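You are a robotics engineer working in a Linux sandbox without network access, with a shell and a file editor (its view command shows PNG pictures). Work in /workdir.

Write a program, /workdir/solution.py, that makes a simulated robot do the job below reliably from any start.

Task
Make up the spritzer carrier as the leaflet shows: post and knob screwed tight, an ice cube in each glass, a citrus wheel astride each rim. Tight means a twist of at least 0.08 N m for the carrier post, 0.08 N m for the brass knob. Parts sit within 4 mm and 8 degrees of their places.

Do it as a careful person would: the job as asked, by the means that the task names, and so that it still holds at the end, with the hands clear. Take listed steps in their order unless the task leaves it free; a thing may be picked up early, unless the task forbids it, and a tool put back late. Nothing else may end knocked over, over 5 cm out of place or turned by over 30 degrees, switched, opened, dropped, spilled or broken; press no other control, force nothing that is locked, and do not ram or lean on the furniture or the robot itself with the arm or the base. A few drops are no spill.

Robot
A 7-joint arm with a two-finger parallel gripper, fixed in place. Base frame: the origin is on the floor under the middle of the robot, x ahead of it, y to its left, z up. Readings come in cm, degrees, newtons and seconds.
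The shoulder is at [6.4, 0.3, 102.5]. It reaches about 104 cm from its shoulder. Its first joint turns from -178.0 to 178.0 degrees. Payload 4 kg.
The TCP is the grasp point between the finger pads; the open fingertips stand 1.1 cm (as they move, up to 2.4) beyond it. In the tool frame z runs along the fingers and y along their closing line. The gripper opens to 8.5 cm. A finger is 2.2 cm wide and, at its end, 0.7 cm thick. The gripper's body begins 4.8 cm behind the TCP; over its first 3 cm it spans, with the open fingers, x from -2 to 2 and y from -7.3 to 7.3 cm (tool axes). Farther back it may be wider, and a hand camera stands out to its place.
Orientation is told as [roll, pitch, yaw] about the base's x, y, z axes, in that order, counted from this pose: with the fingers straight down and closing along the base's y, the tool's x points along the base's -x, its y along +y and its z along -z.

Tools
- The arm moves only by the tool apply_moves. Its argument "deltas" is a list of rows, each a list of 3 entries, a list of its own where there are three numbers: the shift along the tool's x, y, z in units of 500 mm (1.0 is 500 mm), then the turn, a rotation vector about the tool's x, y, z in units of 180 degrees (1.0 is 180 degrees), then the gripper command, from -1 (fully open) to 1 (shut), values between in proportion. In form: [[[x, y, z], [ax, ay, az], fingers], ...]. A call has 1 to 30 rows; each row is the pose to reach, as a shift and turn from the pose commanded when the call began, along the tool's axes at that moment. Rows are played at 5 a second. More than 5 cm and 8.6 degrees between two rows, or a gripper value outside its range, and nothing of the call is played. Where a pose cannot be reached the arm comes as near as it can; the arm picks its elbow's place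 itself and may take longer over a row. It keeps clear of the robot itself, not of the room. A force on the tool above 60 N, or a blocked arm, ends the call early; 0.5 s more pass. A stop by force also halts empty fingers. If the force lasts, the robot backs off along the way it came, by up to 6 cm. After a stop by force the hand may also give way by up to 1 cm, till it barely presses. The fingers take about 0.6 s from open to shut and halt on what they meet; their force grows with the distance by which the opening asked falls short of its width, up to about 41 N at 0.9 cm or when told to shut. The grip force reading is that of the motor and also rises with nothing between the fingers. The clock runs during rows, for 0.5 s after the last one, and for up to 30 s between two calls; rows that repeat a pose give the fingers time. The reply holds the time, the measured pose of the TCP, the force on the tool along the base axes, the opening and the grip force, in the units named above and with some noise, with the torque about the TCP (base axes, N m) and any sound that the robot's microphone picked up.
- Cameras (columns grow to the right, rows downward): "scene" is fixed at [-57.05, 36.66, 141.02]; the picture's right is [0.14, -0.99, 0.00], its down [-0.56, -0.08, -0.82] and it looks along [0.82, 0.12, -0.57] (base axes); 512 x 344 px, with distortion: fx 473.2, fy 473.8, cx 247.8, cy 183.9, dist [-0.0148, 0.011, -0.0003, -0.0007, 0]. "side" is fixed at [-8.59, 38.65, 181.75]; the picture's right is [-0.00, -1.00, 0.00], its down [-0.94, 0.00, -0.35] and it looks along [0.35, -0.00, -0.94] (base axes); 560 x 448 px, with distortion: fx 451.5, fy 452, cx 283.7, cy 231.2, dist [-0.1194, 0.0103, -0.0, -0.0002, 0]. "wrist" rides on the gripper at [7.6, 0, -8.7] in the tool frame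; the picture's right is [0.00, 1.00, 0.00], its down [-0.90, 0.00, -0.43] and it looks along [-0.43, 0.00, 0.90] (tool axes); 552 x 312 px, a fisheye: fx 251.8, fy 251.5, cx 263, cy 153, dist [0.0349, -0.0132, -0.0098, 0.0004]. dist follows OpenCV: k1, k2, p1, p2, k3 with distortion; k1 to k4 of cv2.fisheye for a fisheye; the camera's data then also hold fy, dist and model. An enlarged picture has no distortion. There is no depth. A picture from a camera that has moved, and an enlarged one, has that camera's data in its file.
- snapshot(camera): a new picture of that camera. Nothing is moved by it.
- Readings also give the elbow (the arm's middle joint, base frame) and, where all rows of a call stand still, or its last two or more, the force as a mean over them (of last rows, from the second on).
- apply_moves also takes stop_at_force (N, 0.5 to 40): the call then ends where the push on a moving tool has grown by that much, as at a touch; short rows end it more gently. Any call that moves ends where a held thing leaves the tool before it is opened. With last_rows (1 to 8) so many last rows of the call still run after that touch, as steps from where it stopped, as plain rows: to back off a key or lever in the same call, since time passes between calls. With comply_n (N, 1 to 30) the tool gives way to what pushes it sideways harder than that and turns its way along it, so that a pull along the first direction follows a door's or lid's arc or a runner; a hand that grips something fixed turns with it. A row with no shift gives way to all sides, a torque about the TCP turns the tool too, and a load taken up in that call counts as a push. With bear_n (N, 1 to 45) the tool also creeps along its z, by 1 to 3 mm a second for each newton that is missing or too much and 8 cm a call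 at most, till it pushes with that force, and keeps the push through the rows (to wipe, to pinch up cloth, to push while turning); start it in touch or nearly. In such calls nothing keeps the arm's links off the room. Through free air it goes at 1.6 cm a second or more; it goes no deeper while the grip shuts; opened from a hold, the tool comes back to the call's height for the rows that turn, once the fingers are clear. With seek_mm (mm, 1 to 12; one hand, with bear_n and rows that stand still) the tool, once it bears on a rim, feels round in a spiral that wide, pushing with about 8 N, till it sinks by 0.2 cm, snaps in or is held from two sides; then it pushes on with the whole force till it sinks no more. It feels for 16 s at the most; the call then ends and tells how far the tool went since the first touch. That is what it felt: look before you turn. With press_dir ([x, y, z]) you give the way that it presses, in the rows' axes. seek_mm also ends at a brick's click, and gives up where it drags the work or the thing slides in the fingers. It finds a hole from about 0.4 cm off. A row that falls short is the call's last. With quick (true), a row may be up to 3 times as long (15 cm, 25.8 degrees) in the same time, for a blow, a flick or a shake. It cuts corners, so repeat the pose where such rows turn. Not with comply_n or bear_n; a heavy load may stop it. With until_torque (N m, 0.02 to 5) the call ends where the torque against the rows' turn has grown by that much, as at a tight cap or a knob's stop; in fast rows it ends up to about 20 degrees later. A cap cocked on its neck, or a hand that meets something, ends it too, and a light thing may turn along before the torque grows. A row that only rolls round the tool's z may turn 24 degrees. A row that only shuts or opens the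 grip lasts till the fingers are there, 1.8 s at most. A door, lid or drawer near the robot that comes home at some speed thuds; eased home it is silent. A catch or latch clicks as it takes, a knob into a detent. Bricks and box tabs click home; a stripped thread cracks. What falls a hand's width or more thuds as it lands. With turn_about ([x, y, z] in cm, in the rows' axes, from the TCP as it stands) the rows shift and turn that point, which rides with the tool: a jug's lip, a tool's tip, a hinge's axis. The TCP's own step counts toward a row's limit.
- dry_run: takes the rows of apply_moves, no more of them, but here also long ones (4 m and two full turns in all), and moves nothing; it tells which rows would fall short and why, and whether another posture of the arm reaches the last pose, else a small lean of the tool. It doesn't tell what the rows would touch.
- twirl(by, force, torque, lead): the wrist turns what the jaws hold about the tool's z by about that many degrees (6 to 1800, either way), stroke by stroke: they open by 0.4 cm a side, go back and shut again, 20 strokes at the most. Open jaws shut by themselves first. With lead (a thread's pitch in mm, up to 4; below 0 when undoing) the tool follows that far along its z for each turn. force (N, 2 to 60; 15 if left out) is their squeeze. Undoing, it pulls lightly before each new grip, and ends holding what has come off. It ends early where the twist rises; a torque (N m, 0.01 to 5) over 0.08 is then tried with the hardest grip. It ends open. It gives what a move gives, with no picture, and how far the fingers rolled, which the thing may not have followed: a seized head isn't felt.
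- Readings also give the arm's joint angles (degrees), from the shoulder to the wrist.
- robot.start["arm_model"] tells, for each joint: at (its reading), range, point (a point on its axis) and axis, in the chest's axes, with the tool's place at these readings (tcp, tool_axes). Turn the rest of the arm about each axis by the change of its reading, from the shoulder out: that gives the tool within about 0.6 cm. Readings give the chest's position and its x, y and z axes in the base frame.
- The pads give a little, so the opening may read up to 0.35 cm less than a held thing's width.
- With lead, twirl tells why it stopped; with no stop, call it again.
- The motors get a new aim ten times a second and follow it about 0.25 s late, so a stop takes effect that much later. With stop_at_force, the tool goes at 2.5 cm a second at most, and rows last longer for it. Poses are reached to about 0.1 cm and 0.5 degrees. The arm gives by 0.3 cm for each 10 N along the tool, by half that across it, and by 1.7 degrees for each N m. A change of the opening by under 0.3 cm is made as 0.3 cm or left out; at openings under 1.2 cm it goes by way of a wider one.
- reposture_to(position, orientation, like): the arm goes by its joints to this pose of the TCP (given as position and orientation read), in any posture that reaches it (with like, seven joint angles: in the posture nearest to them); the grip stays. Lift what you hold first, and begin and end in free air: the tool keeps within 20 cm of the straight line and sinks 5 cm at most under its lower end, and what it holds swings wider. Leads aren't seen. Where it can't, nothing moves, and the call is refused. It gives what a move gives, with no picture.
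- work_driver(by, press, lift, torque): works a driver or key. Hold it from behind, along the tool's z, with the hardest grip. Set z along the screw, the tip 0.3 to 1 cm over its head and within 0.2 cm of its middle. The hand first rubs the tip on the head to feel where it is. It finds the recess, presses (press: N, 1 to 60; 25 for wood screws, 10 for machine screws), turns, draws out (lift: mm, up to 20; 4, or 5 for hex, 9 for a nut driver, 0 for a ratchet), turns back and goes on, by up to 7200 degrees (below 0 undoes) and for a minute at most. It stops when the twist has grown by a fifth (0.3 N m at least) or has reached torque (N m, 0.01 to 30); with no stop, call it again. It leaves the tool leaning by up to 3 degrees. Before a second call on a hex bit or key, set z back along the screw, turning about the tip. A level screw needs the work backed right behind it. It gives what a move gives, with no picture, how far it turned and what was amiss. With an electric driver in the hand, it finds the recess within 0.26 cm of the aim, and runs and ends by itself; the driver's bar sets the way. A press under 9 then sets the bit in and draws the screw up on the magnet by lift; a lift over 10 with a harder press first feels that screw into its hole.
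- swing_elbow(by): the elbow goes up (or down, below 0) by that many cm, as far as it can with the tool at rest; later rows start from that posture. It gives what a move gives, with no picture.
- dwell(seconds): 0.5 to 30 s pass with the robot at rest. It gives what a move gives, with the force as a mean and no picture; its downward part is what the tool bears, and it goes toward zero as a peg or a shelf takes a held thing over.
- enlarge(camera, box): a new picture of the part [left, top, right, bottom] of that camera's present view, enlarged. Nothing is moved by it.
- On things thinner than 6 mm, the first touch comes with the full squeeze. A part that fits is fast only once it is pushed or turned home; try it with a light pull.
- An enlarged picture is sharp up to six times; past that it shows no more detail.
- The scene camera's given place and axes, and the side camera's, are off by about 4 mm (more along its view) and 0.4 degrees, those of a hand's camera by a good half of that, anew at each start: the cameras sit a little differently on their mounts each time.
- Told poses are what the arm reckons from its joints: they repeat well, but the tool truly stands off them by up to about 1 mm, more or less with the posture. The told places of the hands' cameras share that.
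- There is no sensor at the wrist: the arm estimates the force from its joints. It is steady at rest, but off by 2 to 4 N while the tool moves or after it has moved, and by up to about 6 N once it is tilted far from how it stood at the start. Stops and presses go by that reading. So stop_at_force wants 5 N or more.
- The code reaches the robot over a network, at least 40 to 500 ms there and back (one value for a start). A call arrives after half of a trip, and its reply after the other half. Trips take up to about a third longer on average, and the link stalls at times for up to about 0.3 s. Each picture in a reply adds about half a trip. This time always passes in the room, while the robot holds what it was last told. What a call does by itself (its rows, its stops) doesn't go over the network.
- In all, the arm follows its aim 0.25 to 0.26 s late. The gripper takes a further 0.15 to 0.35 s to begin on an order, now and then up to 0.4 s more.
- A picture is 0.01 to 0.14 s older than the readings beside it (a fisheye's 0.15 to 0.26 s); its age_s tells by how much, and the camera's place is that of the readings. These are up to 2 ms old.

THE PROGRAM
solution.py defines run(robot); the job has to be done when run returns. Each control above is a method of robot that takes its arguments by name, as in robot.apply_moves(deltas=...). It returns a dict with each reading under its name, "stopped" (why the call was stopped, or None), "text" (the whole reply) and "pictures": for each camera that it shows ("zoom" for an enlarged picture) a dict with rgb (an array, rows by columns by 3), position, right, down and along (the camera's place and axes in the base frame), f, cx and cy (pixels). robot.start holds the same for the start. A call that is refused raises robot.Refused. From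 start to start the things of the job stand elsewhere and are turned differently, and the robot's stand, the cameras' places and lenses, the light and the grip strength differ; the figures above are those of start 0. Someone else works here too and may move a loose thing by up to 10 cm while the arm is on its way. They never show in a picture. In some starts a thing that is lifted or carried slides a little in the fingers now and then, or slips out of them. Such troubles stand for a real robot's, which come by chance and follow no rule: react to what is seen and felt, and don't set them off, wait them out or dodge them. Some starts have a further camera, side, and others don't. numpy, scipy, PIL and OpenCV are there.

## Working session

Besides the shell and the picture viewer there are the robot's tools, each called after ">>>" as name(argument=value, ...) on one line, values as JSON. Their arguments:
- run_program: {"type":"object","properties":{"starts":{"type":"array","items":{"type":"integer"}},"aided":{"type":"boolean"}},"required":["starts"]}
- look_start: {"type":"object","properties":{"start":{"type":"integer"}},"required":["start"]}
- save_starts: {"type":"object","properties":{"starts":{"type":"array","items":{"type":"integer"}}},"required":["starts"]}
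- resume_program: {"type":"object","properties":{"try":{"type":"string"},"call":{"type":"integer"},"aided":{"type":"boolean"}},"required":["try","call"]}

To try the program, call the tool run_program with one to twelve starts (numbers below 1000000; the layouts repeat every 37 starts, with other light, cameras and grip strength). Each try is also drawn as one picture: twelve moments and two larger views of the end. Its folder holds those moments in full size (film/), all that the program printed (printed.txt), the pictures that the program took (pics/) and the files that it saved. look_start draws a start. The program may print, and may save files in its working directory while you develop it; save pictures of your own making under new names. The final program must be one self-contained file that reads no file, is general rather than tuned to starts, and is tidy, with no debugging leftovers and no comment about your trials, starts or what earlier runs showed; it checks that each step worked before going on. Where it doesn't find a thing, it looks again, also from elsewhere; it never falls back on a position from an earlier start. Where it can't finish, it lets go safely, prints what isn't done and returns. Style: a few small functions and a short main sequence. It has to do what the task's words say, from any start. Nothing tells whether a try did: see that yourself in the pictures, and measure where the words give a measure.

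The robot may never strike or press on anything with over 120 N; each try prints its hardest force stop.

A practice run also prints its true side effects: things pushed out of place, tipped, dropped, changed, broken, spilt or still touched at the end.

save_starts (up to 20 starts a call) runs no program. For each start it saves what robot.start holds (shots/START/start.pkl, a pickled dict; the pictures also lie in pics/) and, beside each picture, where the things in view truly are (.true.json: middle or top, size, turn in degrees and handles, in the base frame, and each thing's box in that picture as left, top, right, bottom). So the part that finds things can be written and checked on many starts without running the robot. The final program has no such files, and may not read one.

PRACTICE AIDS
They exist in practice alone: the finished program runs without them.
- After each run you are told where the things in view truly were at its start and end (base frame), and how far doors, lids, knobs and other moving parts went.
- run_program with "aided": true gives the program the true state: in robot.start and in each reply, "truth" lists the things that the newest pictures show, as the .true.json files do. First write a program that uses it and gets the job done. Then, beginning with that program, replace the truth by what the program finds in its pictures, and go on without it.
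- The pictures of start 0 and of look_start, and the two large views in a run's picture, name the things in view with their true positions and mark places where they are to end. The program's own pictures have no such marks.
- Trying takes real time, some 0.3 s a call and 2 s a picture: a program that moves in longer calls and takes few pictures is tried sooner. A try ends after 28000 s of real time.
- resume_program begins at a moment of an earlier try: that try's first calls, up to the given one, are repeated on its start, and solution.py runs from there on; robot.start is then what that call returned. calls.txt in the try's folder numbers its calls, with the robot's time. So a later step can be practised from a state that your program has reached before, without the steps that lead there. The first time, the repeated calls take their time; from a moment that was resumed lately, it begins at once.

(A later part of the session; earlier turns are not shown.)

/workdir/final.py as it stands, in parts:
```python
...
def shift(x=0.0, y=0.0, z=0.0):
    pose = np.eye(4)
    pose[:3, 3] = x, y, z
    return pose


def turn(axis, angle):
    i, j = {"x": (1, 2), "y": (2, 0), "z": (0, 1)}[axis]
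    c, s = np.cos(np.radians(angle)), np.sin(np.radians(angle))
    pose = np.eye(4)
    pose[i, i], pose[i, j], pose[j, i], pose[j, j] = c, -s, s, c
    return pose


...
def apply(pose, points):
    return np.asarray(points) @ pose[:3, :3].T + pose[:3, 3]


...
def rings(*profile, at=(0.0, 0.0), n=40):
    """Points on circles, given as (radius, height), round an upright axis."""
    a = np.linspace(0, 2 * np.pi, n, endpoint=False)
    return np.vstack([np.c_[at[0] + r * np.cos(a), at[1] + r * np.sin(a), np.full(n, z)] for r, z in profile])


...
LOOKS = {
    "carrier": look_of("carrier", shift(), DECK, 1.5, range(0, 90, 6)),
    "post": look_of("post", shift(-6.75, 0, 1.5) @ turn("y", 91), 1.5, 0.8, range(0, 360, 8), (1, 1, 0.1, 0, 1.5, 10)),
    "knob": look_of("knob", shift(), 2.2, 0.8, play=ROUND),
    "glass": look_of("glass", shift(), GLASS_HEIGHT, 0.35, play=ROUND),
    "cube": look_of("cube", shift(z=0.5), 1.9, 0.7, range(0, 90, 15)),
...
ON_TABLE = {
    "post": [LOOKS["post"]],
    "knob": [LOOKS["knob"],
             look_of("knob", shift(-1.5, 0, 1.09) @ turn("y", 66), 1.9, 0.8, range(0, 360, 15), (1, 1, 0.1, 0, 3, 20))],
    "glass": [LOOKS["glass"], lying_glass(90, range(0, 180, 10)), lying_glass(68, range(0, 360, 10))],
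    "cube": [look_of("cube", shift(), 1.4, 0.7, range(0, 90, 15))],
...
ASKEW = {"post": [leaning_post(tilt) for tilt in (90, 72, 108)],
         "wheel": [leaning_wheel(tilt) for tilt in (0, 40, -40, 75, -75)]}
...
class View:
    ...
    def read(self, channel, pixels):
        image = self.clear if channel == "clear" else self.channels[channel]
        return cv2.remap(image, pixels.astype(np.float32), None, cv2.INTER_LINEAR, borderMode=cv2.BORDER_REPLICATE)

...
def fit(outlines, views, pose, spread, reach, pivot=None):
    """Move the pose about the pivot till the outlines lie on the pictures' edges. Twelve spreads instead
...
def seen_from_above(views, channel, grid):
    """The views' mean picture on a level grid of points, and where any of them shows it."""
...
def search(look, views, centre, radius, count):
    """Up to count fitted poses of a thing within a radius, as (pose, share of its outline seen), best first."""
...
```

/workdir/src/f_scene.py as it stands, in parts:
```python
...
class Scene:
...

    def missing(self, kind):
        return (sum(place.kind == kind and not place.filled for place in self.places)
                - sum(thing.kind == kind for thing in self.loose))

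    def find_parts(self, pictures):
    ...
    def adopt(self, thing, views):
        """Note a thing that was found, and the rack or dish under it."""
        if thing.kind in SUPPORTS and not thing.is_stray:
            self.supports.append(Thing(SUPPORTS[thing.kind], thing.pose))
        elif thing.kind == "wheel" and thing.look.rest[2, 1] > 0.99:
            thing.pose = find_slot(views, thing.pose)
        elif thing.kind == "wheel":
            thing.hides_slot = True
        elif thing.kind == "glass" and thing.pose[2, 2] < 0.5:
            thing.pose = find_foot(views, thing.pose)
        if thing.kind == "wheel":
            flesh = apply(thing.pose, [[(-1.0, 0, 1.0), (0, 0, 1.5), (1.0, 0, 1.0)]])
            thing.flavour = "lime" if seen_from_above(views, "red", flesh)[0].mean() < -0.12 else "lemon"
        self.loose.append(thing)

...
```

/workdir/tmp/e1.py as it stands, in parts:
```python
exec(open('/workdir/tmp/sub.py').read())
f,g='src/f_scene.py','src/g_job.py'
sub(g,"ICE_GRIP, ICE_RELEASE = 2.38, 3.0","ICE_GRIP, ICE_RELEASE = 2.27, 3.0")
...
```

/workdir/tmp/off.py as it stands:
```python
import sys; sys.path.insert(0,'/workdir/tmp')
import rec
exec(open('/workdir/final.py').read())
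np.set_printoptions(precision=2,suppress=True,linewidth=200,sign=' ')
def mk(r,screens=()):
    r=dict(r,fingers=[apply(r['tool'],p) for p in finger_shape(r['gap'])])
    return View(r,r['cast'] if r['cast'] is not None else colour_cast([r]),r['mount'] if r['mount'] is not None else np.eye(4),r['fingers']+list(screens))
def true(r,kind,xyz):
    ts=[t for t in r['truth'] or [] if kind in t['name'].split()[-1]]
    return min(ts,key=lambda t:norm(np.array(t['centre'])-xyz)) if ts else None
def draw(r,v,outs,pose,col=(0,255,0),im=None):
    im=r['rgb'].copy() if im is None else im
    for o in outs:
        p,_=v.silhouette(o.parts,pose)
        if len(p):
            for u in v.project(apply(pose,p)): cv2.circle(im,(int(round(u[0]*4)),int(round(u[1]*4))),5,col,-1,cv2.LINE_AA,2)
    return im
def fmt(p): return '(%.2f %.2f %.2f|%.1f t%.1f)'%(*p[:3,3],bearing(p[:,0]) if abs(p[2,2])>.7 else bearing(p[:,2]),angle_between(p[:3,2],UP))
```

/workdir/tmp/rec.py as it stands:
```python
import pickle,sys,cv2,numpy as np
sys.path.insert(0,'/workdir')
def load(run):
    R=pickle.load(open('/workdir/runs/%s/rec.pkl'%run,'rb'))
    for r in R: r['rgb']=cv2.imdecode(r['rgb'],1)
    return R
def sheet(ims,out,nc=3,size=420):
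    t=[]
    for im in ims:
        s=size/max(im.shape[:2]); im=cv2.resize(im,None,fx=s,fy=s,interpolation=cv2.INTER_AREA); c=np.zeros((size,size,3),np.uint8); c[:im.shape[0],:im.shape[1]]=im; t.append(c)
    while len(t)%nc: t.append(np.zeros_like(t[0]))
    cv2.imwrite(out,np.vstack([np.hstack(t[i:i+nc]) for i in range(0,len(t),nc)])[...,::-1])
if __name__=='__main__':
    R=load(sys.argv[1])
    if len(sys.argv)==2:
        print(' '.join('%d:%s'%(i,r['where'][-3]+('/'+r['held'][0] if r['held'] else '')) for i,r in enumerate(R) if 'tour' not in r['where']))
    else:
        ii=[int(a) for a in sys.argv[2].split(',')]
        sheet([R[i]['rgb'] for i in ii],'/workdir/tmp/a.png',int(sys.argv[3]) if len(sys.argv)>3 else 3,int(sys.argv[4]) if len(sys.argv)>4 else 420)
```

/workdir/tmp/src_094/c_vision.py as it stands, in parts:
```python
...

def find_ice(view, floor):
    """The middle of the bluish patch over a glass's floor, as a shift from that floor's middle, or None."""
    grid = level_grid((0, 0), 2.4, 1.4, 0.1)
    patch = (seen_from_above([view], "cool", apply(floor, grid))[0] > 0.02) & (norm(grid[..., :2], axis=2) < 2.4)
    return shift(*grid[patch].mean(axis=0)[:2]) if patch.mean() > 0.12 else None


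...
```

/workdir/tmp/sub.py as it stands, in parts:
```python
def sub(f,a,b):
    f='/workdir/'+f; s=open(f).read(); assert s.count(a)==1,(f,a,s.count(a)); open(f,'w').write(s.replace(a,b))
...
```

```bash
cd /workdir; cat src/a_geom.py src/b_shapes.py src/e_arm.py; cat runs/099_start25/log.txt | tail -60
```

```text
"""Makes up the spritzer carrier: post, knob, four glasses, four ice cubes, four citrus wheels.

Lengths are in cm and angles in degrees. A pose is a 4 x 4 matrix in the base frame.
"""
from collections import Counter, namedtuple
from contextlib import suppress
from functools import cache, partial
from itertools import chain, islice, product

import cv2
import numpy as np
from scipy import ndimage
from scipy.spatial import ConvexHull, KDTree
from scipy.spatial.transform import Rotation

TABLE = 74.0
UP = np.array([0.0, 0.0, 1.0])
inv, norm = np.linalg.inv, np.linalg.norm


class Trouble(Exception):
    """A step did not work as planned."""


# ---------------------------------------------------------------- geometry

def wrap(angle, period=360.0):
    return (angle + period / 2) % period - period / 2


def heading(angle):
    return np.array([np.cos(np.radians(angle)), np.sin(np.radians(angle)), 0.0])


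def bearing(vector):
    return np.degrees(np.arctan2(vector[1], vector[0]))


def angle_between(a, b):
    return np.degrees(np.arccos(np.clip(a @ b / norm(a) / norm(b), -1, 1)))


def corner(a, b, opposite):
    """A triangle's angle between its sides a and b."""
    return np.degrees(np.arccos((a * a + b * b - opposite ** 2) / (2 * a * b)))


def shift(x=0.0, y=0.0, z=0.0):
    pose = np.eye(4)
    pose[:3, 3] = x, y, z
    return pose


def turn(axis, angle):
    i, j = {"x": (1, 2), "y": (2, 0), "z": (0, 1)}[axis]
    c, s = np.cos(np.radians(angle)), np.sin(np.radians(angle))
    pose = np.eye(4)
    pose[i, i], pose[i, j], pose[j, i], pose[j, j] = c, -s, s, c
    return pose


def nudge(six):
    """The pose made of a shift and a rotation vector."""
    pose = shift(*six[:3])
    pose[:3, :3] = cv2.Rodrigues(np.radians(np.asarray(six[3:], float)))[0]
    return pose


def difference(a, b):
    """Shift and rotation vector that lead from pose a to pose b, in a's axes."""
    step = inv(a) @ b
    return np.r_[step[:3, 3], Rotation.from_matrix(step[:3, :3]).as_rotvec(degrees=True)]


def near(a, b, distance, angle):
    six = difference(a, b)
    return norm(six[:3]) <= distance and norm(six[3:]) <= angle


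def straight(a, b, stride):
    """The poses that lead from a to b in steps of at most the stride and 7.5 degrees."""
    six = difference(a, b)
    count = int(max(norm(six[:3]) / stride, norm(six[3:]) / 7.5)) + 1
    return [a @ nudge(six * k / count) for k in range(1, count + 1)]


def apply(pose, points):
    return np.asarray(points) @ pose[:3, :3].T + pose[:3, 3]


def outside(region, points):
    """How far the points lie outside the region's convex outline, seen from above."""
    sides = ConvexHull(region[:, :2]).equations
    return (points[..., :2] @ sides[:, :2].T + sides[:, 2]).max(axis=-1)


def raised(pose, height):
    return shift(z=height) @ pose


def hand(side, lean=0.0):
    """Tool axes with the camera toward the bearing side and the fingers leaning that way."""
    return turn("z", side) @ turn("x", 180) @ turn("y", lean)


# ---------------------------------------------------------------- shapes
# A shape is a list of convex parts, each given by its corner points. A thing's own frame
# has its origin in the middle of its foot (a wheel's in its hub) and z pointing to its top.

def box(xs, ys, zs):
    return np.array(list(product(xs, ys, zs)), float)


def rings(*profile, at=(0.0, 0.0), n=40):
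    """Points on circles, given as (radius, height), round an upright axis."""
    a = np.linspace(0, 2 * np.pi, n, endpoint=False)
    return np.vstack([np.c_[at[0] + r * np.cos(a), at[1] + r * np.sin(a), np.full(n, z)] for r, z in profile])


def rounded_cube(half, radius):
    ball = np.array([p for p in product((-1, 0, 1), repeat=3) if any(p)], float)
    ball *= radius / norm(ball, axis=1)[:, None]
    inner = (radius - half, half - radius)
    corners = (box(inner, inner, inner)[:, None] + ball).reshape(-1, 3)
    return corners[ConvexHull(corners).vertices]


DECK, POCKET_FLOOR, CARRIER_STUD = 2.8, 1.2, 1.2
POST_HEIGHT, POST_STUD = 12.5, 1.0
GLASS_HEIGHT, GLASS_FLOOR, RIM_RADIUS, WHEEL_SLOT = 8.5, 0.9, 2.73, 0.7
POCKETS = 5.39 * np.array([(1, 1), (-1, 1), (-1, -1), (1, -1)])

SHAPES = {
    "carrier": [box((-9.8, 9.8), (-9.8, 9.8), (0, DECK))],
    "post": [rings((1.48, 0), (1.48, 1.42), (0.88, 2.05)), rings((0.88, 2.05), (0.88, 8.55)),
             rings((0.88, 8.55), (1.27, 9.15), (1.27, POST_HEIGHT)),
             rings((0.36, POST_HEIGHT), (0.36, POST_HEIGHT + POST_STUD))],
    "knob": [rings((1.87, 1.55), (1.87, 2.8), (1.3, 3.05), (0.3, 3.3)), rings((1.18, 0), (1.18, 1.55))],
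    "glass": [rings((2.9, 0), (2.9, GLASS_HEIGHT))],
    "cube": [rounded_cube(1.37, 0.2) + 1.4 * UP],
    "wheel": [apply(turn("x", 90), rings((2.38, -0.39), (2.38, 0.39)))],
    "rack": [box((-3, 3), (-3.2, 3.2), (-2.9, -2.4)), box((-0.15, 0.15), (-3.2, 3.2), (-2.4, 0.7))],
    "dish": [box((-4, 4), (-4, 4), (-0.5, 0.7))],
    "leaflet": [np.vstack([box((-21, 21), (0, 0.5), (0,)), box((-21, 21), (14.3, 14.8), (26.5,))]),
                box((-21, 21), (0, 19.3), (0, 0.3))],
}


def finger_tip(gap):
    """How far the finger tips stand beyond the tool point at this opening."""
    return np.sqrt(32.5 - (gap / 2 - 0.6) ** 2) - 3.28


def finger_shape(gap):
    y, z = gap / 2, finger_tip(gap)
    one = [box((-1.1, 1.1), (y, y + 0.7), (z - 3.8, z)),
           box((-0.8, 0.8), (y + 0.7, y + 1.3), (z - 3.8, z - 0.7)),
           np.vstack([box((-1.4, 1.4), (y, y + 3.1), (z - 4.3,)), box((-1.4, 1.4), (y, y + 1.4), (z - 3.6,)),
                      box((-2, 2), (1.0, 6.9), (-7.3,))])]
    return one + [part * [1, -1, 1] for part in one] + [box((-2, 2), (-3.5, 3.5), (-8.3, -4.8))]


# ---------------------------------------------------------------- the arm

OPEN, DOWNWARD = 8.5, np.diag([-1.0, 1.0, -1.0])
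WIDE_VIEW = (0.21, 0.0, 0.74, 0.8)
FELL_SHORT = "the arm fell short"


class Arm(Kinematics):
    """Moves the tool and takes pictures. The load is the skin of what it holds, in the tool frame."""

    def __init__(self, robot):
        super().__init__(robot.start)
        self.robot, self.gap, self.load = robot, OPEN, None
        self.note(robot.start)
        self.lens = robot.start["pictures"]["wrist"]
        self.camera = inv(self.at) @ camera_pose(self.lens)

    def note(self, reply, aim=None):
        """Keep the measured pose, and the commanded one that the next rows count from."""
        self.reply, self.at = reply, shift(*reply["position"])
        self.at[:3, :3] = Rotation.from_euler("xyz", reply["orientation"], degrees=True).as_matrix() @ DOWNWARD
        reached = aim is not None and not reply.get("stopped") and near(aim, self.at, 0.3, 1.0)
        self.aim = aim @ nudge(0.3 * difference(aim, self.at)) if reached else self.at

    def play(self, poses, stride=4.5, **options):
        """Run through the poses in rows of at most the stride; returns why the motion was stopped, or None."""
        poses = [row for a, b in zip([self.aim] + poses, poses) for row in straight(a, b, stride)]
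        for first in range(0, len(poses), 30):
            part = poses[first:first + 30]
            steps = [difference(self.aim, pose) for pose in part]
            fingers = float(np.clip(1 - 2 * self.gap / OPEN, -1, 1))
            rows = [[(step[:3] / 50).tolist(), (step[3:] / 180).tolist(), fingers] for step in steps]
            self.note(self.robot.apply_moves(deltas=rows, **options), part[-1])
            if "left the tool" in (self.reply["stopped"] or ""):
                raise Trouble("the thing has slipped from the fingers")
            if self.reply["stopped"] or not near(self.at, part[-1], 2.0, 5.0):
                return self.reply["stopped"] or FELL_SHORT

    def follow(self, poses, stride=4.5):
        """Move through free air and make sure of arriving."""
        stopped = self.play(poses + poses[-1:], stride)
        if stopped or not near(self.at, poses[-1], 0.35, 1.5):
            raise Trouble(stopped or FELL_SHORT)

    def move(self, goal, stride=3.0):
        self.follow([goal], stride)

    def feel(self, goal, stride=0.5):
        """Move toward the goal till something is touched; returns how far short of it the tool stands."""
        for _ in range(3):
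            before = self.at
            if not self.play([goal], stride, stop_at_force=6) or near(before, self.at, 0.3, 5):
                break
        return norm(self.at[:3, 3] - goal[:3, 3])

    def seek(self):
        """Press down and feel round for a hole."""
        self.play([self.aim] * 3, bear_n=8, seek_mm=6, press_dir=(-self.aim[2, :3]).tolist())

    def reposture(self, goal):
        """Go to the goal by the joints, ending in the elbow-up posture."""
        if self.at[2, 3] < TABLE + 21:
            raise Trouble("the hand is too low to swing round")
        angles = Rotation.from_matrix(goal[:3, :3] @ DOWNWARD).as_euler("xyz", degrees=True)
        self.note(self.robot.reposture_to(position=goal[:3, 3].tolist(), orientation=angles.tolist(),
                                          like=self.joints(goal).tolist()), goal)

    def raise_elbow(self):
        """Undo the elbow's drift to the side, with the tool at rest."""
        if abs(self.reply["joint angles"][2]) > 40:
            self.note(self.robot.swing_elbow(by=30), self.aim)

    def cross(self, goal, space):
        """Go up and over the things till above the goal; returns the poses that lead down to it."""
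        for _ in range(3):
            over, down = space.route(self.aim, goal, self.gap, self.load)
            stopped = self.play(over + over[-1:])
            if stopped not in (None, FELL_SHORT):
                break
            self.raise_elbow()
            if not stopped:
                return down
        raise Trouble(stopped)

    def travel(self, goal, space):
        if near(self.aim, goal, 3, 8):
            self.move(goal, 1.0)
        elif down := self.cross(goal, space):
            self.follow(down)

    def twirl(self):
        """Screw the thing between the fingers on by two turns; tells whether it has become tight."""
        self.note(self.robot.twirl(by=720, force=30, torque=0.2, lead=1.25))
        self.gap = self.reply["finger_gap"]
        return "rose to the torque" in (self.reply["stopped"] or "")

    def grip(self, gap):
        self.gap = gap
        self.play([self.aim] * 5)

    def pinch(self, gap):
        """Shut the fingers on a thing, and go on shutting if they rebound from their first touch."""
        try:
            self.grip(gap)
        except Trouble:
            self.grip(gap)

    def picture(self, points=None):
        """An enlarged picture round the points, or a wide one of all that the fingers leave in view."""
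        size = np.array(self.lens["rgb"].shape[1::-1])
        low, high = size * WIDE_VIEW[:2], size * WIDE_VIEW[2:]
        if points is not None:
            rays = apply(inv(self.at @ self.camera), points)
            aside = norm(rays[:, :2], axis=1, keepdims=True) + 1e-9
            pixels = self.lens["f"] * np.arctan2(aside, rays[:, 2:]) * rays[:, :2] / aside
            middle = (pixels.min(axis=0) + pixels.max(axis=0)) / 2 + [self.lens["cx"], self.lens["cy"]]
            half = np.clip(np.ptp(pixels, axis=0).max() / 2 + 10, 40, size[1] / 2 - 6)
            middle = np.clip(middle, half, size - half)
            low, high = middle - half, middle + half
        picture = self.robot.enlarge(camera="wrist", box=[int(v) for v in (*low, *high)])["pictures"]["zoom"]
        return dict(picture, fingers=[apply(self.at, part) for part in finger_shape(self.reply["finger_gap"])])
 -> track_carrier q0.98 (47.60 36.11 74.00|133.7 t0.0)
 -> judge post True True q0.00  off [-0.  -0.   0.4  0.   0.  -0. ] 
 -> judge knob True True q0.92  off [ 0.01 -0.04  0.14  0.    0.   -0.  ] 
 -> judge glass True True q0.82  off [-0.11  0.05 -0.01  0.    0.   -0.  ] 
 -> judge cube True True q0.89,0.89,0.89  off [ 0.    0.12  0.    0.    0.    0.21] 
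 -> judge lime wheel False False q0.00  off [ 0.  0.  0.  0.  0.  0.] 
 -> judge glass True True q0.81  off [ 0.08  0.04 -0.01  0.    0.   -0.  ] 
 -> judge cube True True q0.75,0.75,0.75  off [ 0.13  0.15  0.    0.    0.    0.02] 
 -> judge lemon wheel True True q0.86  off [-0.01  0.02  0.01  0.    0.   -0.26] 
 -> judge glass True True q0.82  off [-0.   -0.05 -0.03  0.    0.   -0.  ] 
 -> judge cube True True q0.84,0.86,0.77  off [-0.05 -0.05  0.    0.    0.    2.33] 
 -> judge lime wheel True True q0.91  off [ 0.04 -0.03 -0.    0.    0.   -0.11] 
 -> judge glass True True q0.79  off [-0.1   0.05 -0.03  0.    0.   -0.  ] 
 -> judge cube True True q0.75,0.59,0.75  off [-0.    0.25  0.    0.    0.   -2.61] 
 -> judge lemon wheel True True q0.89  off [-0.06  0.1   0.01  0.    0.    0.28] 
 find_strays wheel
  search ['wheel'] 3.6 59,22:0.36 20,-5:0.18 18,-9:0.17 19,-3:0.06 23,-9:0.03 24,-6:0.02 33,-16:0.00 60,24:0.00
  search ['wheel'] 3.0 60,22:0.21 19,-7:0.16 18,-10:0.15 19,-4:0.08 23,-10:0.00 24,-8:0.00 22,-12:0.00
  search ['wheel'] 0.8 60,22:0.49
  search ['wheel'] 2.88 60,22:0.25 18,-10:0.15 19,-7:0.14 19,-4:0.08 23,-9:0.03 22,-12:0.00
  search ['wheel'] 2.573872942400918 59,22:0.68 19,-11:0.11
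  search ['wheel'] 2.573872942400918 59,22:0.62 19,-11:0.03
  search ['wheel'] 1.492700399596736 60,22:0.88 21,-8:0.12
  search ['wheel'] 1.492700399596736 60,22:0.88 21,-8:0.12
  search ['wheel'] 5.8 44,26:0.19 55,42:0.11
  search ['wheel'] 3.5999999999999996 
  search ['wheel'] 5.68 44,26:0.18 55,42:0.11
  search ['wheel'] 5.373872942400918 
  search ['wheel'] 5.373872942400918 
  search ['wheel'] 4.292700399596736 
  search ['wheel'] 4.292700399596736 
  #686 apply_m 21  t 1597.3 r921 [31.85, 26.42, 109.93] F [1.5, 0.9, 0.1] gap 8.51 0.1 q32,5,-14,91,1,79,-1 
  #687 repostu   t 1598.8 r922 [31.96, 26.43, 109.94] F [0.9, 0.7, -0.3] gap 8.51 0.1 q41,5,-4,91,0,79,0 
  #688 apply_m 2  t 1599.9 r922 [31.96, 26.42, 110.06] F [0.6, 0.8, -0.6] gap 8.51 0.1 q41,5,-4,91,0,79,0 
  #689 pic234 [346, 0, 426, 80]
  #690 apply_m 7  t 1602.3 r924 [44.51, 10.71, 109.95] F [0.0, 0.7, 0.4] gap 8.51 0.1 q26,10,13,85,-2,82,2 
  #691 pic235 [182, 0, 262, 80]
  #692 apply_m 7  t 1604.9 r925 [65.77, 16.58, 109.97] F [-0.5, 0.4, -0.2] gap 8.51 0.0 q22,28,12,62,-7,69,4 
  #693 pic236 [186, 136, 266, 216]
  #694 apply_m 7  t 1607.5 r927 [55.1, 37.75, 110.02] F [1.2, 1.0, 0.1] gap 8.51 0.0 q40,28,5,63,-2,68,1 
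  #695 pic237 [300, 142, 380, 222]
  #696 apply_m 7  t 1609.8 r929 [37.41, 53.32, 110.03] F [0.5, 0.9, -0.4] gap 8.51 0.1 q59,28,0,62,0,69,0 
  #697 pic238 [378, 181, 458, 261]
  #698 apply_m 7  t 1612.3 r930 [15.09, 61.19, 110.04] F [0.8, 1.0, -0.6] gap 8.51 0.1 q77,28,-8,62,5,69,-2 
  #699 pic239 [407, 232, 487, 312]
  #700 apply_m 7  t 1614.7 r932 [16.05, 38.7, 110.08] F [1.0, 1.1, -0.3] gap 8.51 0.0 q70,10,-6,84,1,82,0 
  #701 pic240 [422, 86, 502, 166]
  -> confirm [ 59.51  22.07  75.  ] -> None best [('(59.41 21.18 79.18|86.6 t0.0)', '0.47')]
  -> confirm [ 59.51  22.07  75.  ] -> (59.62 21.78 75.50|5.3 t70.2) best [('(59.62 21.78 75.50|5.3 t70.2)', '0.97')]
  -> adopt lemon [ 59.62  21.78  75.5 ] (59.62 21.78 75.50|5.3 t70.2) 
-> survey mount [-0.21  0.13 -0.76  0.03  0.11  0.09] carrier (47.60 36.11 74.00|133.7 t0.0) lemon(59.62 21.78 75.50|5.3 t70.2) leaflet(57.51 54.13 74.00|-45.2 t0.0)
fill ==== lime wheel (37.25 36.33 83.00|178.7 t0.0)
 TROUBLE in fill no lime wheel was found
Looking again: no lime wheel was found.
recover 
 #702 apply_m 7  t 1620.5 r938 [16.04, 38.64, 119.05] F [0.6, 1.3, -1.2] gap 8.51 0.0 q70,11,-6,67,1,99,0 
 #703 apply_m 5  t 1622.2 r938 [16.06, 38.64, 119.03] F [0.6, 1.3, -1.0] gap 8.51 0.1 q70,11,-6,67,1,99,0 
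#704 apply_m 1  t 1623.1 r939 [16.06, 38.64, 119.03] F [0.6, 1.3, -1.0] gap 8.51 0.0 q70,11,-6,67,1,99,0 
Not done: lime wheel.
real 939.0145683288574
```

```bash
cd /workdir; python3 tmp/rec.py 099_start25 234,235,236,237,238,239 3 360; grep -l "adopt l" runs/*/log.txt | wc -l; grep -h "adopt l" runs/09*/log.txt | awk '{print $3}' | sort | uniq -c
```

```text
42
     52 lemon
     49 lime
```

View /workdir/tmp/a.png

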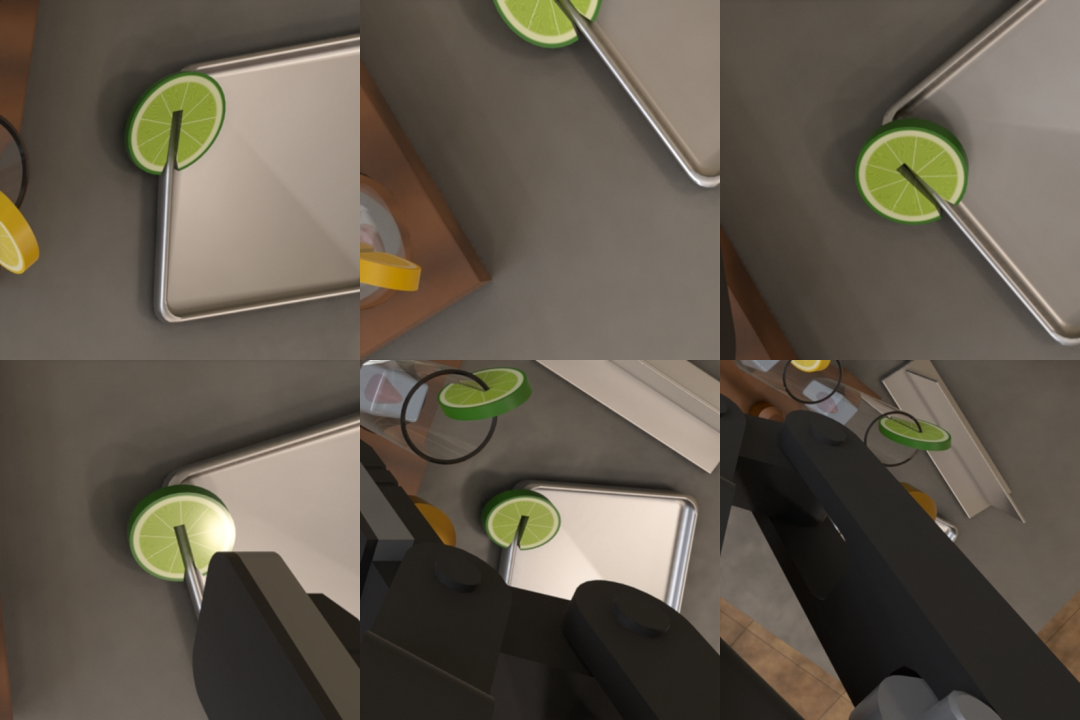

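```bash
cd /workdir; cat > tmp/flav.py <<'E'
exec(open('/workdir/tmp/off.py').read())
import re,glob,os
out=[]
ring=apply(turn("x",90),rings((1.5,0),n=16))[None]
for log in sorted(glob.glob('runs/*/log.txt')):
    run=log.split('/')[1]
    if int(run[:3])<80 or not os.path.exists('runs/%s/rec.pkl'%run): continue
    L=open(log).read().split('\n')
    if not any('adopt l' in l for l in L): continue
    R=rec.load(run); pics=[]
    for l in L:
        m=re.search(r'#\d+ pic(\d+)',l)
        if m: pics.append(int(m.group(1)))
        m=re.search(r'adopt (l\w+) \[.*?\] \((\S+) (\S+) (\S+)\|(\S+) t(\S+)\)',l)
        if m:
            x,y,z,yaw,t=map(float,m.groups()[1:])
            views=[mk(R[i]) for i in pics[-7:]]
            pose=None
            for look in [LOOKS['wheel']]+ON_TABLE['wheel']+ASKEW['wheel']:
                for a in range(0,180,30):
                    p=shift(x,y,z)@turn('z',a)@(shift(*-look.rest[:3,3])@look.rest)
                    f=fit(look.outlines,views[:4],p,look.play,0.6,shift(x,y,z)@turn('z',a))
                    if pose is None or f[1]>pose[1]: pose=f
                if pose[1]>0.85: break
            p=pose[0]
            old=seen_from_above(views,'red',apply(p,[[(-1.0, 0, 1.0), (0, 0, 1.5), (1.0, 0, 1.0)]]))[0].mean()
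            new=np.median(seen_from_above(views,'red',apply(p,ring))[0])
            out.append((new,old,m.group(1),run,pose[1]))
for o in sorted(out): print('%.2f %.2f %s %s %.2f'%o)
E
time python3 tmp/flav.py > tmp/flav.txt; wc -l tmp/flav.txt; awk '{printf "%s/%s/%s ", $1,$2,substr($3,1,2)}' tmp/flav.txt
```

```text
103 tmp/flav.txt
-0.35/-0.51/li -0.29/-0.30/li -0.29/-0.38/li -0.29/-0.31/li -0.28/-0.31/li -0.26/-0.27/li -0.26/-0.30/li -0.24/-0.27/li -0.23/-0.32/li -0.23/-0.37/li -0.22/-0.20/li -0.21/-0.35/li -0.21/-0.30/li -0.20/-0.30/li -0.19/-0.20/li -0.19/-0.23/li -0.19/-0.19/li -0.19/-0.18/li -0.18/-0.29/li -0.18/-0.21/li -0.18/-0.23/li -0.17/-0.18/li -0.17/-0.22/li -0.17/-0.21/li -0.17/-0.17/li -0.17/-0.17/li -0.17/-0.17/li -0.17/-0.15/li -0.17/-0.17/li -0.17/-0.17/li -0.17/-0.22/li -0.17/-0.16/li -0.16/-0.16/li -0.16/-0.36/li -0.16/-0.16/li -0.16/-0.22/li -0.16/-0.14/li -0.16/-0.17/li -0.15/-0.15/li -0.15/-0.15/li -0.15/-0.17/li -0.14/-0.16/li -0.14/-0.14/le -0.14/-0.14/le -0.14/-0.13/le -0.14/-0.13/le -0.14/-0.14/le -0.14/-0.14/le -0.13/-0.15/li -0.13/-0.13/li -0.12/-0.12/li -0.12/-0.12/li -0.12/-0.14/li -0.10/-0.14/li -0.07/-0.10/li -0.06/-0.04/li -0.05/-0.04/le 0.00/-0.00/le 0.02/0.03/le 0.03/0.03/le 0.03/0.04/le 0.04/0.04/le 0.04/0.04/le 0.04/0.03/le 0.04/0.06/le 0.04/0.03/le 0.05/0.05/le 0.05/0.04/le 0.05/0.06/le 0.05/0.04/le 0.05/0.07/le 0.05/0.05/le 0.06/0.06/le 0.06/0.07/le 0.06/0.07/le 0.06/0.07/le 0.07/0.06/le 0.07/0.07/le 0.07/0.07/le 0.07/0.08/le 0.07/0.06/le 0.07/0.08/le 0.08/0.05/le 0.08/0.09/le 0.08/0.08/le 0.08/0.08/le 0.09/0.10/le 0.09/0.10/le 0.09/0.11/le 0.09/0.12/le 0.09/0.11/le 0.09/0.10/le 0.10/0.08/le 0.11/0.10/le 0.11/0.07/le 0.11/0.11/le 0.12/0.12/le 0.12/0.13/le 0.13/0.14/le 0.13/0.13/le 0.13/0.12/le 0.14/0.14/le 0.14/0.17/le 
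real	1m35.698s
user	1m30.249s
sys	0m2.239s
```

```bash
cd /workdir; awk '$1>-0.135 && $1<0.025' tmp/flav.txt; cat tmp/sub.py
```

```text
-0.13 -0.15 lime 094_start11 0.59
-0.13 -0.13 lime 095_start10 0.91
-0.12 -0.12 lime 095_start10 0.89
-0.12 -0.12 lime 095_start10 0.86
-0.12 -0.14 lime 095_start10 0.94
-0.10 -0.14 lime 095_start10 0.89
-0.07 -0.10 lime 094_start10 0.88
-0.06 -0.04 lime 093_start223 0.85
-0.05 -0.04 lemon 095_start23 0.77
0.00 -0.00 lemon 093_start240 0.84
0.02 0.03 lemon 090_start238 0.77
def sub(f,a,b):
    f='/workdir/'+f; s=open(f).read(); assert s.count(a)==1,(f,a,s.count(a)); open(f,'w').write(s.replace(a,b))
def between(f,a,b,new):
    f='/workdir/'+f; s=open(f).read(); i=s.index(a); j=s.index(b,i) if b else len(s); open(f,'w').write(s[:i]+new+s[j:])
```

```bash
cd /workdir; for r in 094_start10 093_start223 095_start23 093_start240; do echo $r; grep -B4 "adopt l" runs/$r/log.txt | grep -E "adopt|pic" | cut -c1-150; done
```

```text
094_start10
  #351 pic97 [403, 191, 483, 271]
  #353 pic98 [410, 27, 490, 107]
  -> adopt lemon [ 61.08  25.54  76.38] (61.08 25.54 76.38|135.0 t0.0) 
  #406 pic117 [217, 148, 297, 228]
  #408 pic118 [181, 0, 261, 80]
  -> adopt lemon [ 24.41  52.23  74.4 ] (24.41 52.23 74.40|166.0 t90.0) 
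  #488 pic142 [393, 177, 473, 257]
  #490 pic143 [391, 0, 471, 80]
  -> adopt lime [ 56.38  32.69  79.18] (56.38 32.69 79.18|110.8 t0.0) 
  #535 pic160 [386, 182, 466, 262]
  #537 pic161 [388, 14, 468, 94]
  -> adopt lime [ 56.03  30.08  77.2 ] (56.03 30.08 77.20|-114.0 t90.0) 
  #584 pic179 [389, 20, 469, 100]
  -> adopt lime [ 56.9   28.18  76.16] (56.90 28.18 76.16|41.7 t38.6) 
  #705 pic222 [216, 144, 296, 224]
  #707 pic223 [181, 0, 261, 80]
  -> adopt lime [ 24.59  53.    74.4 ] (24.59 53.00 74.40|-88.0 t90.0) 
093_start223
  #430 pic123 [419, 124, 499, 204]
  #432 pic124 [415, 0, 495, 80]
  -> adopt lime [ 55.6   57.53  74.4 ] (55.60 57.53 74.40|36.0 t90.0) 
095_start23
  #316 pic85 [416, 169, 496, 249]
  #318 pic86 [418, 9, 498, 89]
  -> adopt lemon [ 63.03  35.18  74.4 ] (63.03 35.18 74.40|-6.0 t90.0) 
  #365 pic104 [422, 8, 502, 88]
  -> adopt lemon [ 63.15  35.38  74.79] (63.15 35.38 74.79|85.8 t94.0) 
  #409 pic121 [416, 168, 496, 248]
  #411 pic122 [423, 7, 503, 87]
  -> adopt lemon [ 63.19  35.64  74.4 ] (63.19 35.64 74.40|-14.0 t90.0) 
  #456 pic139 [418, 167, 498, 247]
  #458 pic140 [422, 5, 502, 85]
  -> adopt lemon [ 63.37  36.23  74.4 ] (63.37 36.23 74.40|-14.0 t90.0) 
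  #586 pic175 [374, 11, 454, 91]
  -> adopt lemon [ 50.83  36.1   76.28] (50.83 36.10 76.28|-40.1 t130.4) 
  #635 pic194 [380, 8, 460, 88]
  -> adopt lemon [ 51.73  37.22  76.35] (51.73 37.22 76.35|41.6 t40.0) 
  #688 pic213 [238, 144, 318, 224]
  #690 pic214 [205, 0, 285, 80]
  -> adopt lemon [ 21.68  53.99  74.4 ] (21.68 53.99 74.40|174.0 t90.0) 
093_start240
  #438 pic127 [379, 232, 459, 312]
  #440 pic128 [392, 96, 472, 176]
  -> adopt lemon [ 45.39  29.55  74.61] (45.39 29.55 74.61|161.2 t93.3) 
  #514 pic152 [311, 161, 391, 241]
  #516 pic153 [293, 0, 373, 80]
  -> adopt lemon [ 21.29  52.94  74.4 ] (21.29 52.94 74.40|128.0 t90.0) 
  #578 pic173 [270, 200, 350, 280]
  #580 pic174 [249, 22, 329, 102]
  -> adopt lemon [ 13.38  44.73  76.38] (13.38 44.73 76.38|129.5 t4.0) 
```

```bash
cd /workdir; python3 - <<'E'
import sys; sys.path.insert(0,'tmp')
import rec
a=rec.load('093_start223'); b=rec.load('094_start10'); c=rec.load('095_start23')
rec.sheet([r['rgb'] for r in a[118:125]+b[155:162]+c[169:176]],'tmp/a.png',7,200)
E
```

```text
(no output)
```

View /workdir/tmp/a.png

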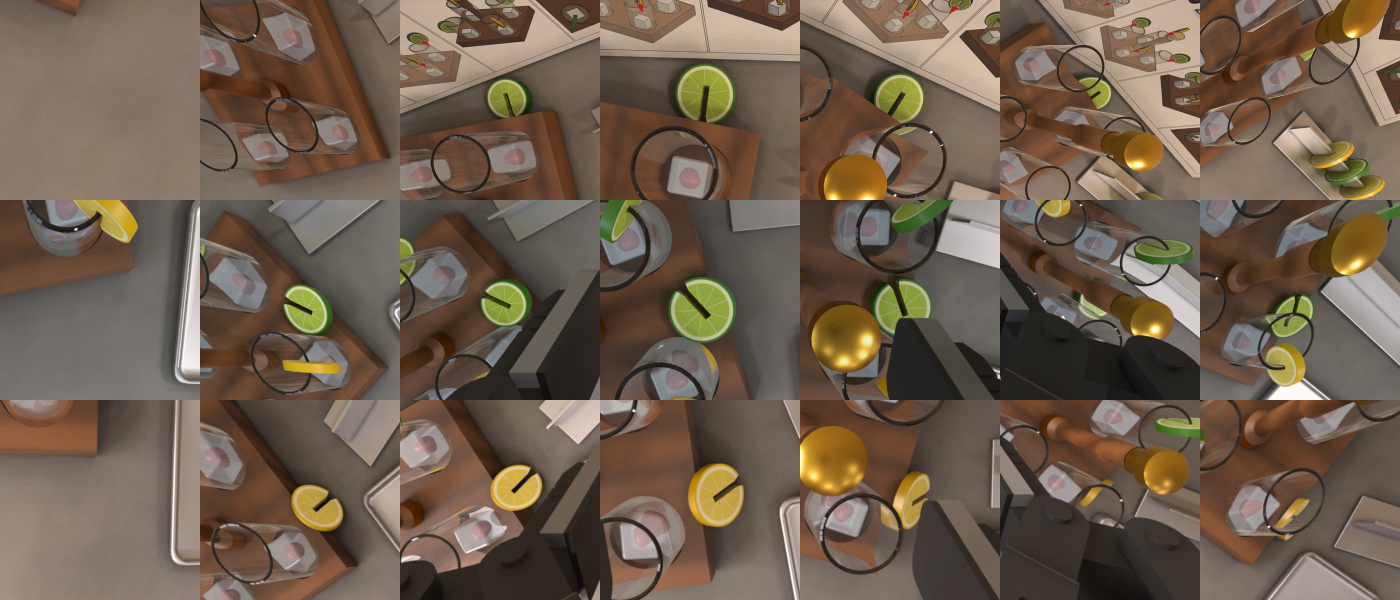

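```bash
cd /workdir; python3 - <<'E'
exec(open('tmp/sub.py').read())
sub('src/f_scene.py','''        if thing.kind == "wheel":
            flesh = apply(thing.pose, [[(-1.0, 0, 1.0), (0, 0, 1.5), (1.0, 0, 1.0)]])
            thing.flavour = "lime" if seen_from_above(views, "red", flesh)[0].mean() < -0.12 else "lemon"
        self.loose.append(thing)
''','''        if thing.kind == "wheel":
            by_colour = ("lime", "lemon") if is_green(views, thing.pose) else ("lemon", "lime")
            thing.flavour = max(by_colour, key=lambda flavour: self.missing("wheel", flavour) > 0)
        self.loose.append(thing)
''')
sub('src/f_scene.py','''    def missing(self, kind):
        return (sum(place.kind == kind and not place.filled for place in self.places)
                - sum(thing.kind == kind for thing in self.loose))
''','''    def missing(self, kind, flavour=None):
        """How many more such things are wanted than are known."""
        def count(items):
            return sum(item.kind == kind and flavour in (None, item.flavour) for item in items)

        return count(place for place in self.places if not place.filled) - count(self.loose)
''')
sub('src/c_vision.py','''def find_ice(view, floor):''','''def is_green(views, pose):
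    """Whether the wheel at this pose is a lime."""
    return np.median(seen_from_above(views, "red", apply(pose @ turn("x", 90), [rings((1.5, 0))]))[0]) < -0.05


def find_ice(view, floor):''')
E
./build.sh
cat > tmp/flav2.py <<'E'
exec(open('/workdir/tmp/off.py').read())
import re,glob,os
out=[]
for log in sorted(glob.glob('runs/*/log.txt')):
    run=log.split('/')[1]
    if int(run[:3]) not in (84,85,86,87,88,89) or not os.path.exists('runs/%s/rec.pkl'%run): continue
    l=next((l for l in open(log) if l.startswith('-> survey')),None)
    if not l: continue
    R=rec.load(run); mount=R[-1]['mount']; cast=R[-1]['cast']
    views=[mk(dict(r,mount=mount,cast=cast)) for r in R[:7]]
    for m in re.finditer(r'(lime|lemon)\((\S+) (\S+) (\S+)\|(\S+) t(\S+)\)',l):
        x,y,z,yaw,t=map(float,m.groups()[1:])
        p=shift(x,y,z)@turn('z',yaw)
        old=seen_from_above(views,'red',apply(p,[[(-1.0, 0, 1.0), (0, 0, 1.5), (1.0, 0, 1.0)]]))[0].mean()
        new=np.median(seen_from_above(views, "red", apply(p @ turn("x", 90), [rings((1.5, 0))]))[0])
        out.append((new,old,m.group(1),run))
for f in ('lime','lemon'):
    a=np.array([o[:2] for o in out if o[2]==f]); print(f,len(a),np.percentile(a,[0,5,50,95,100],axis=0).T)
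E
python3 tmp/flav2.py
```

```text
1654 final.py
lime 84 [[-0.51 -0.43 -0.3  -0.18 -0.17]
 [-0.53 -0.47 -0.36 -0.3  -0.27]]
lemon 84 [[ 0.06  0.08  0.1   0.13  0.16]
 [ 0.06  0.09  0.12  0.15  0.16]]
```

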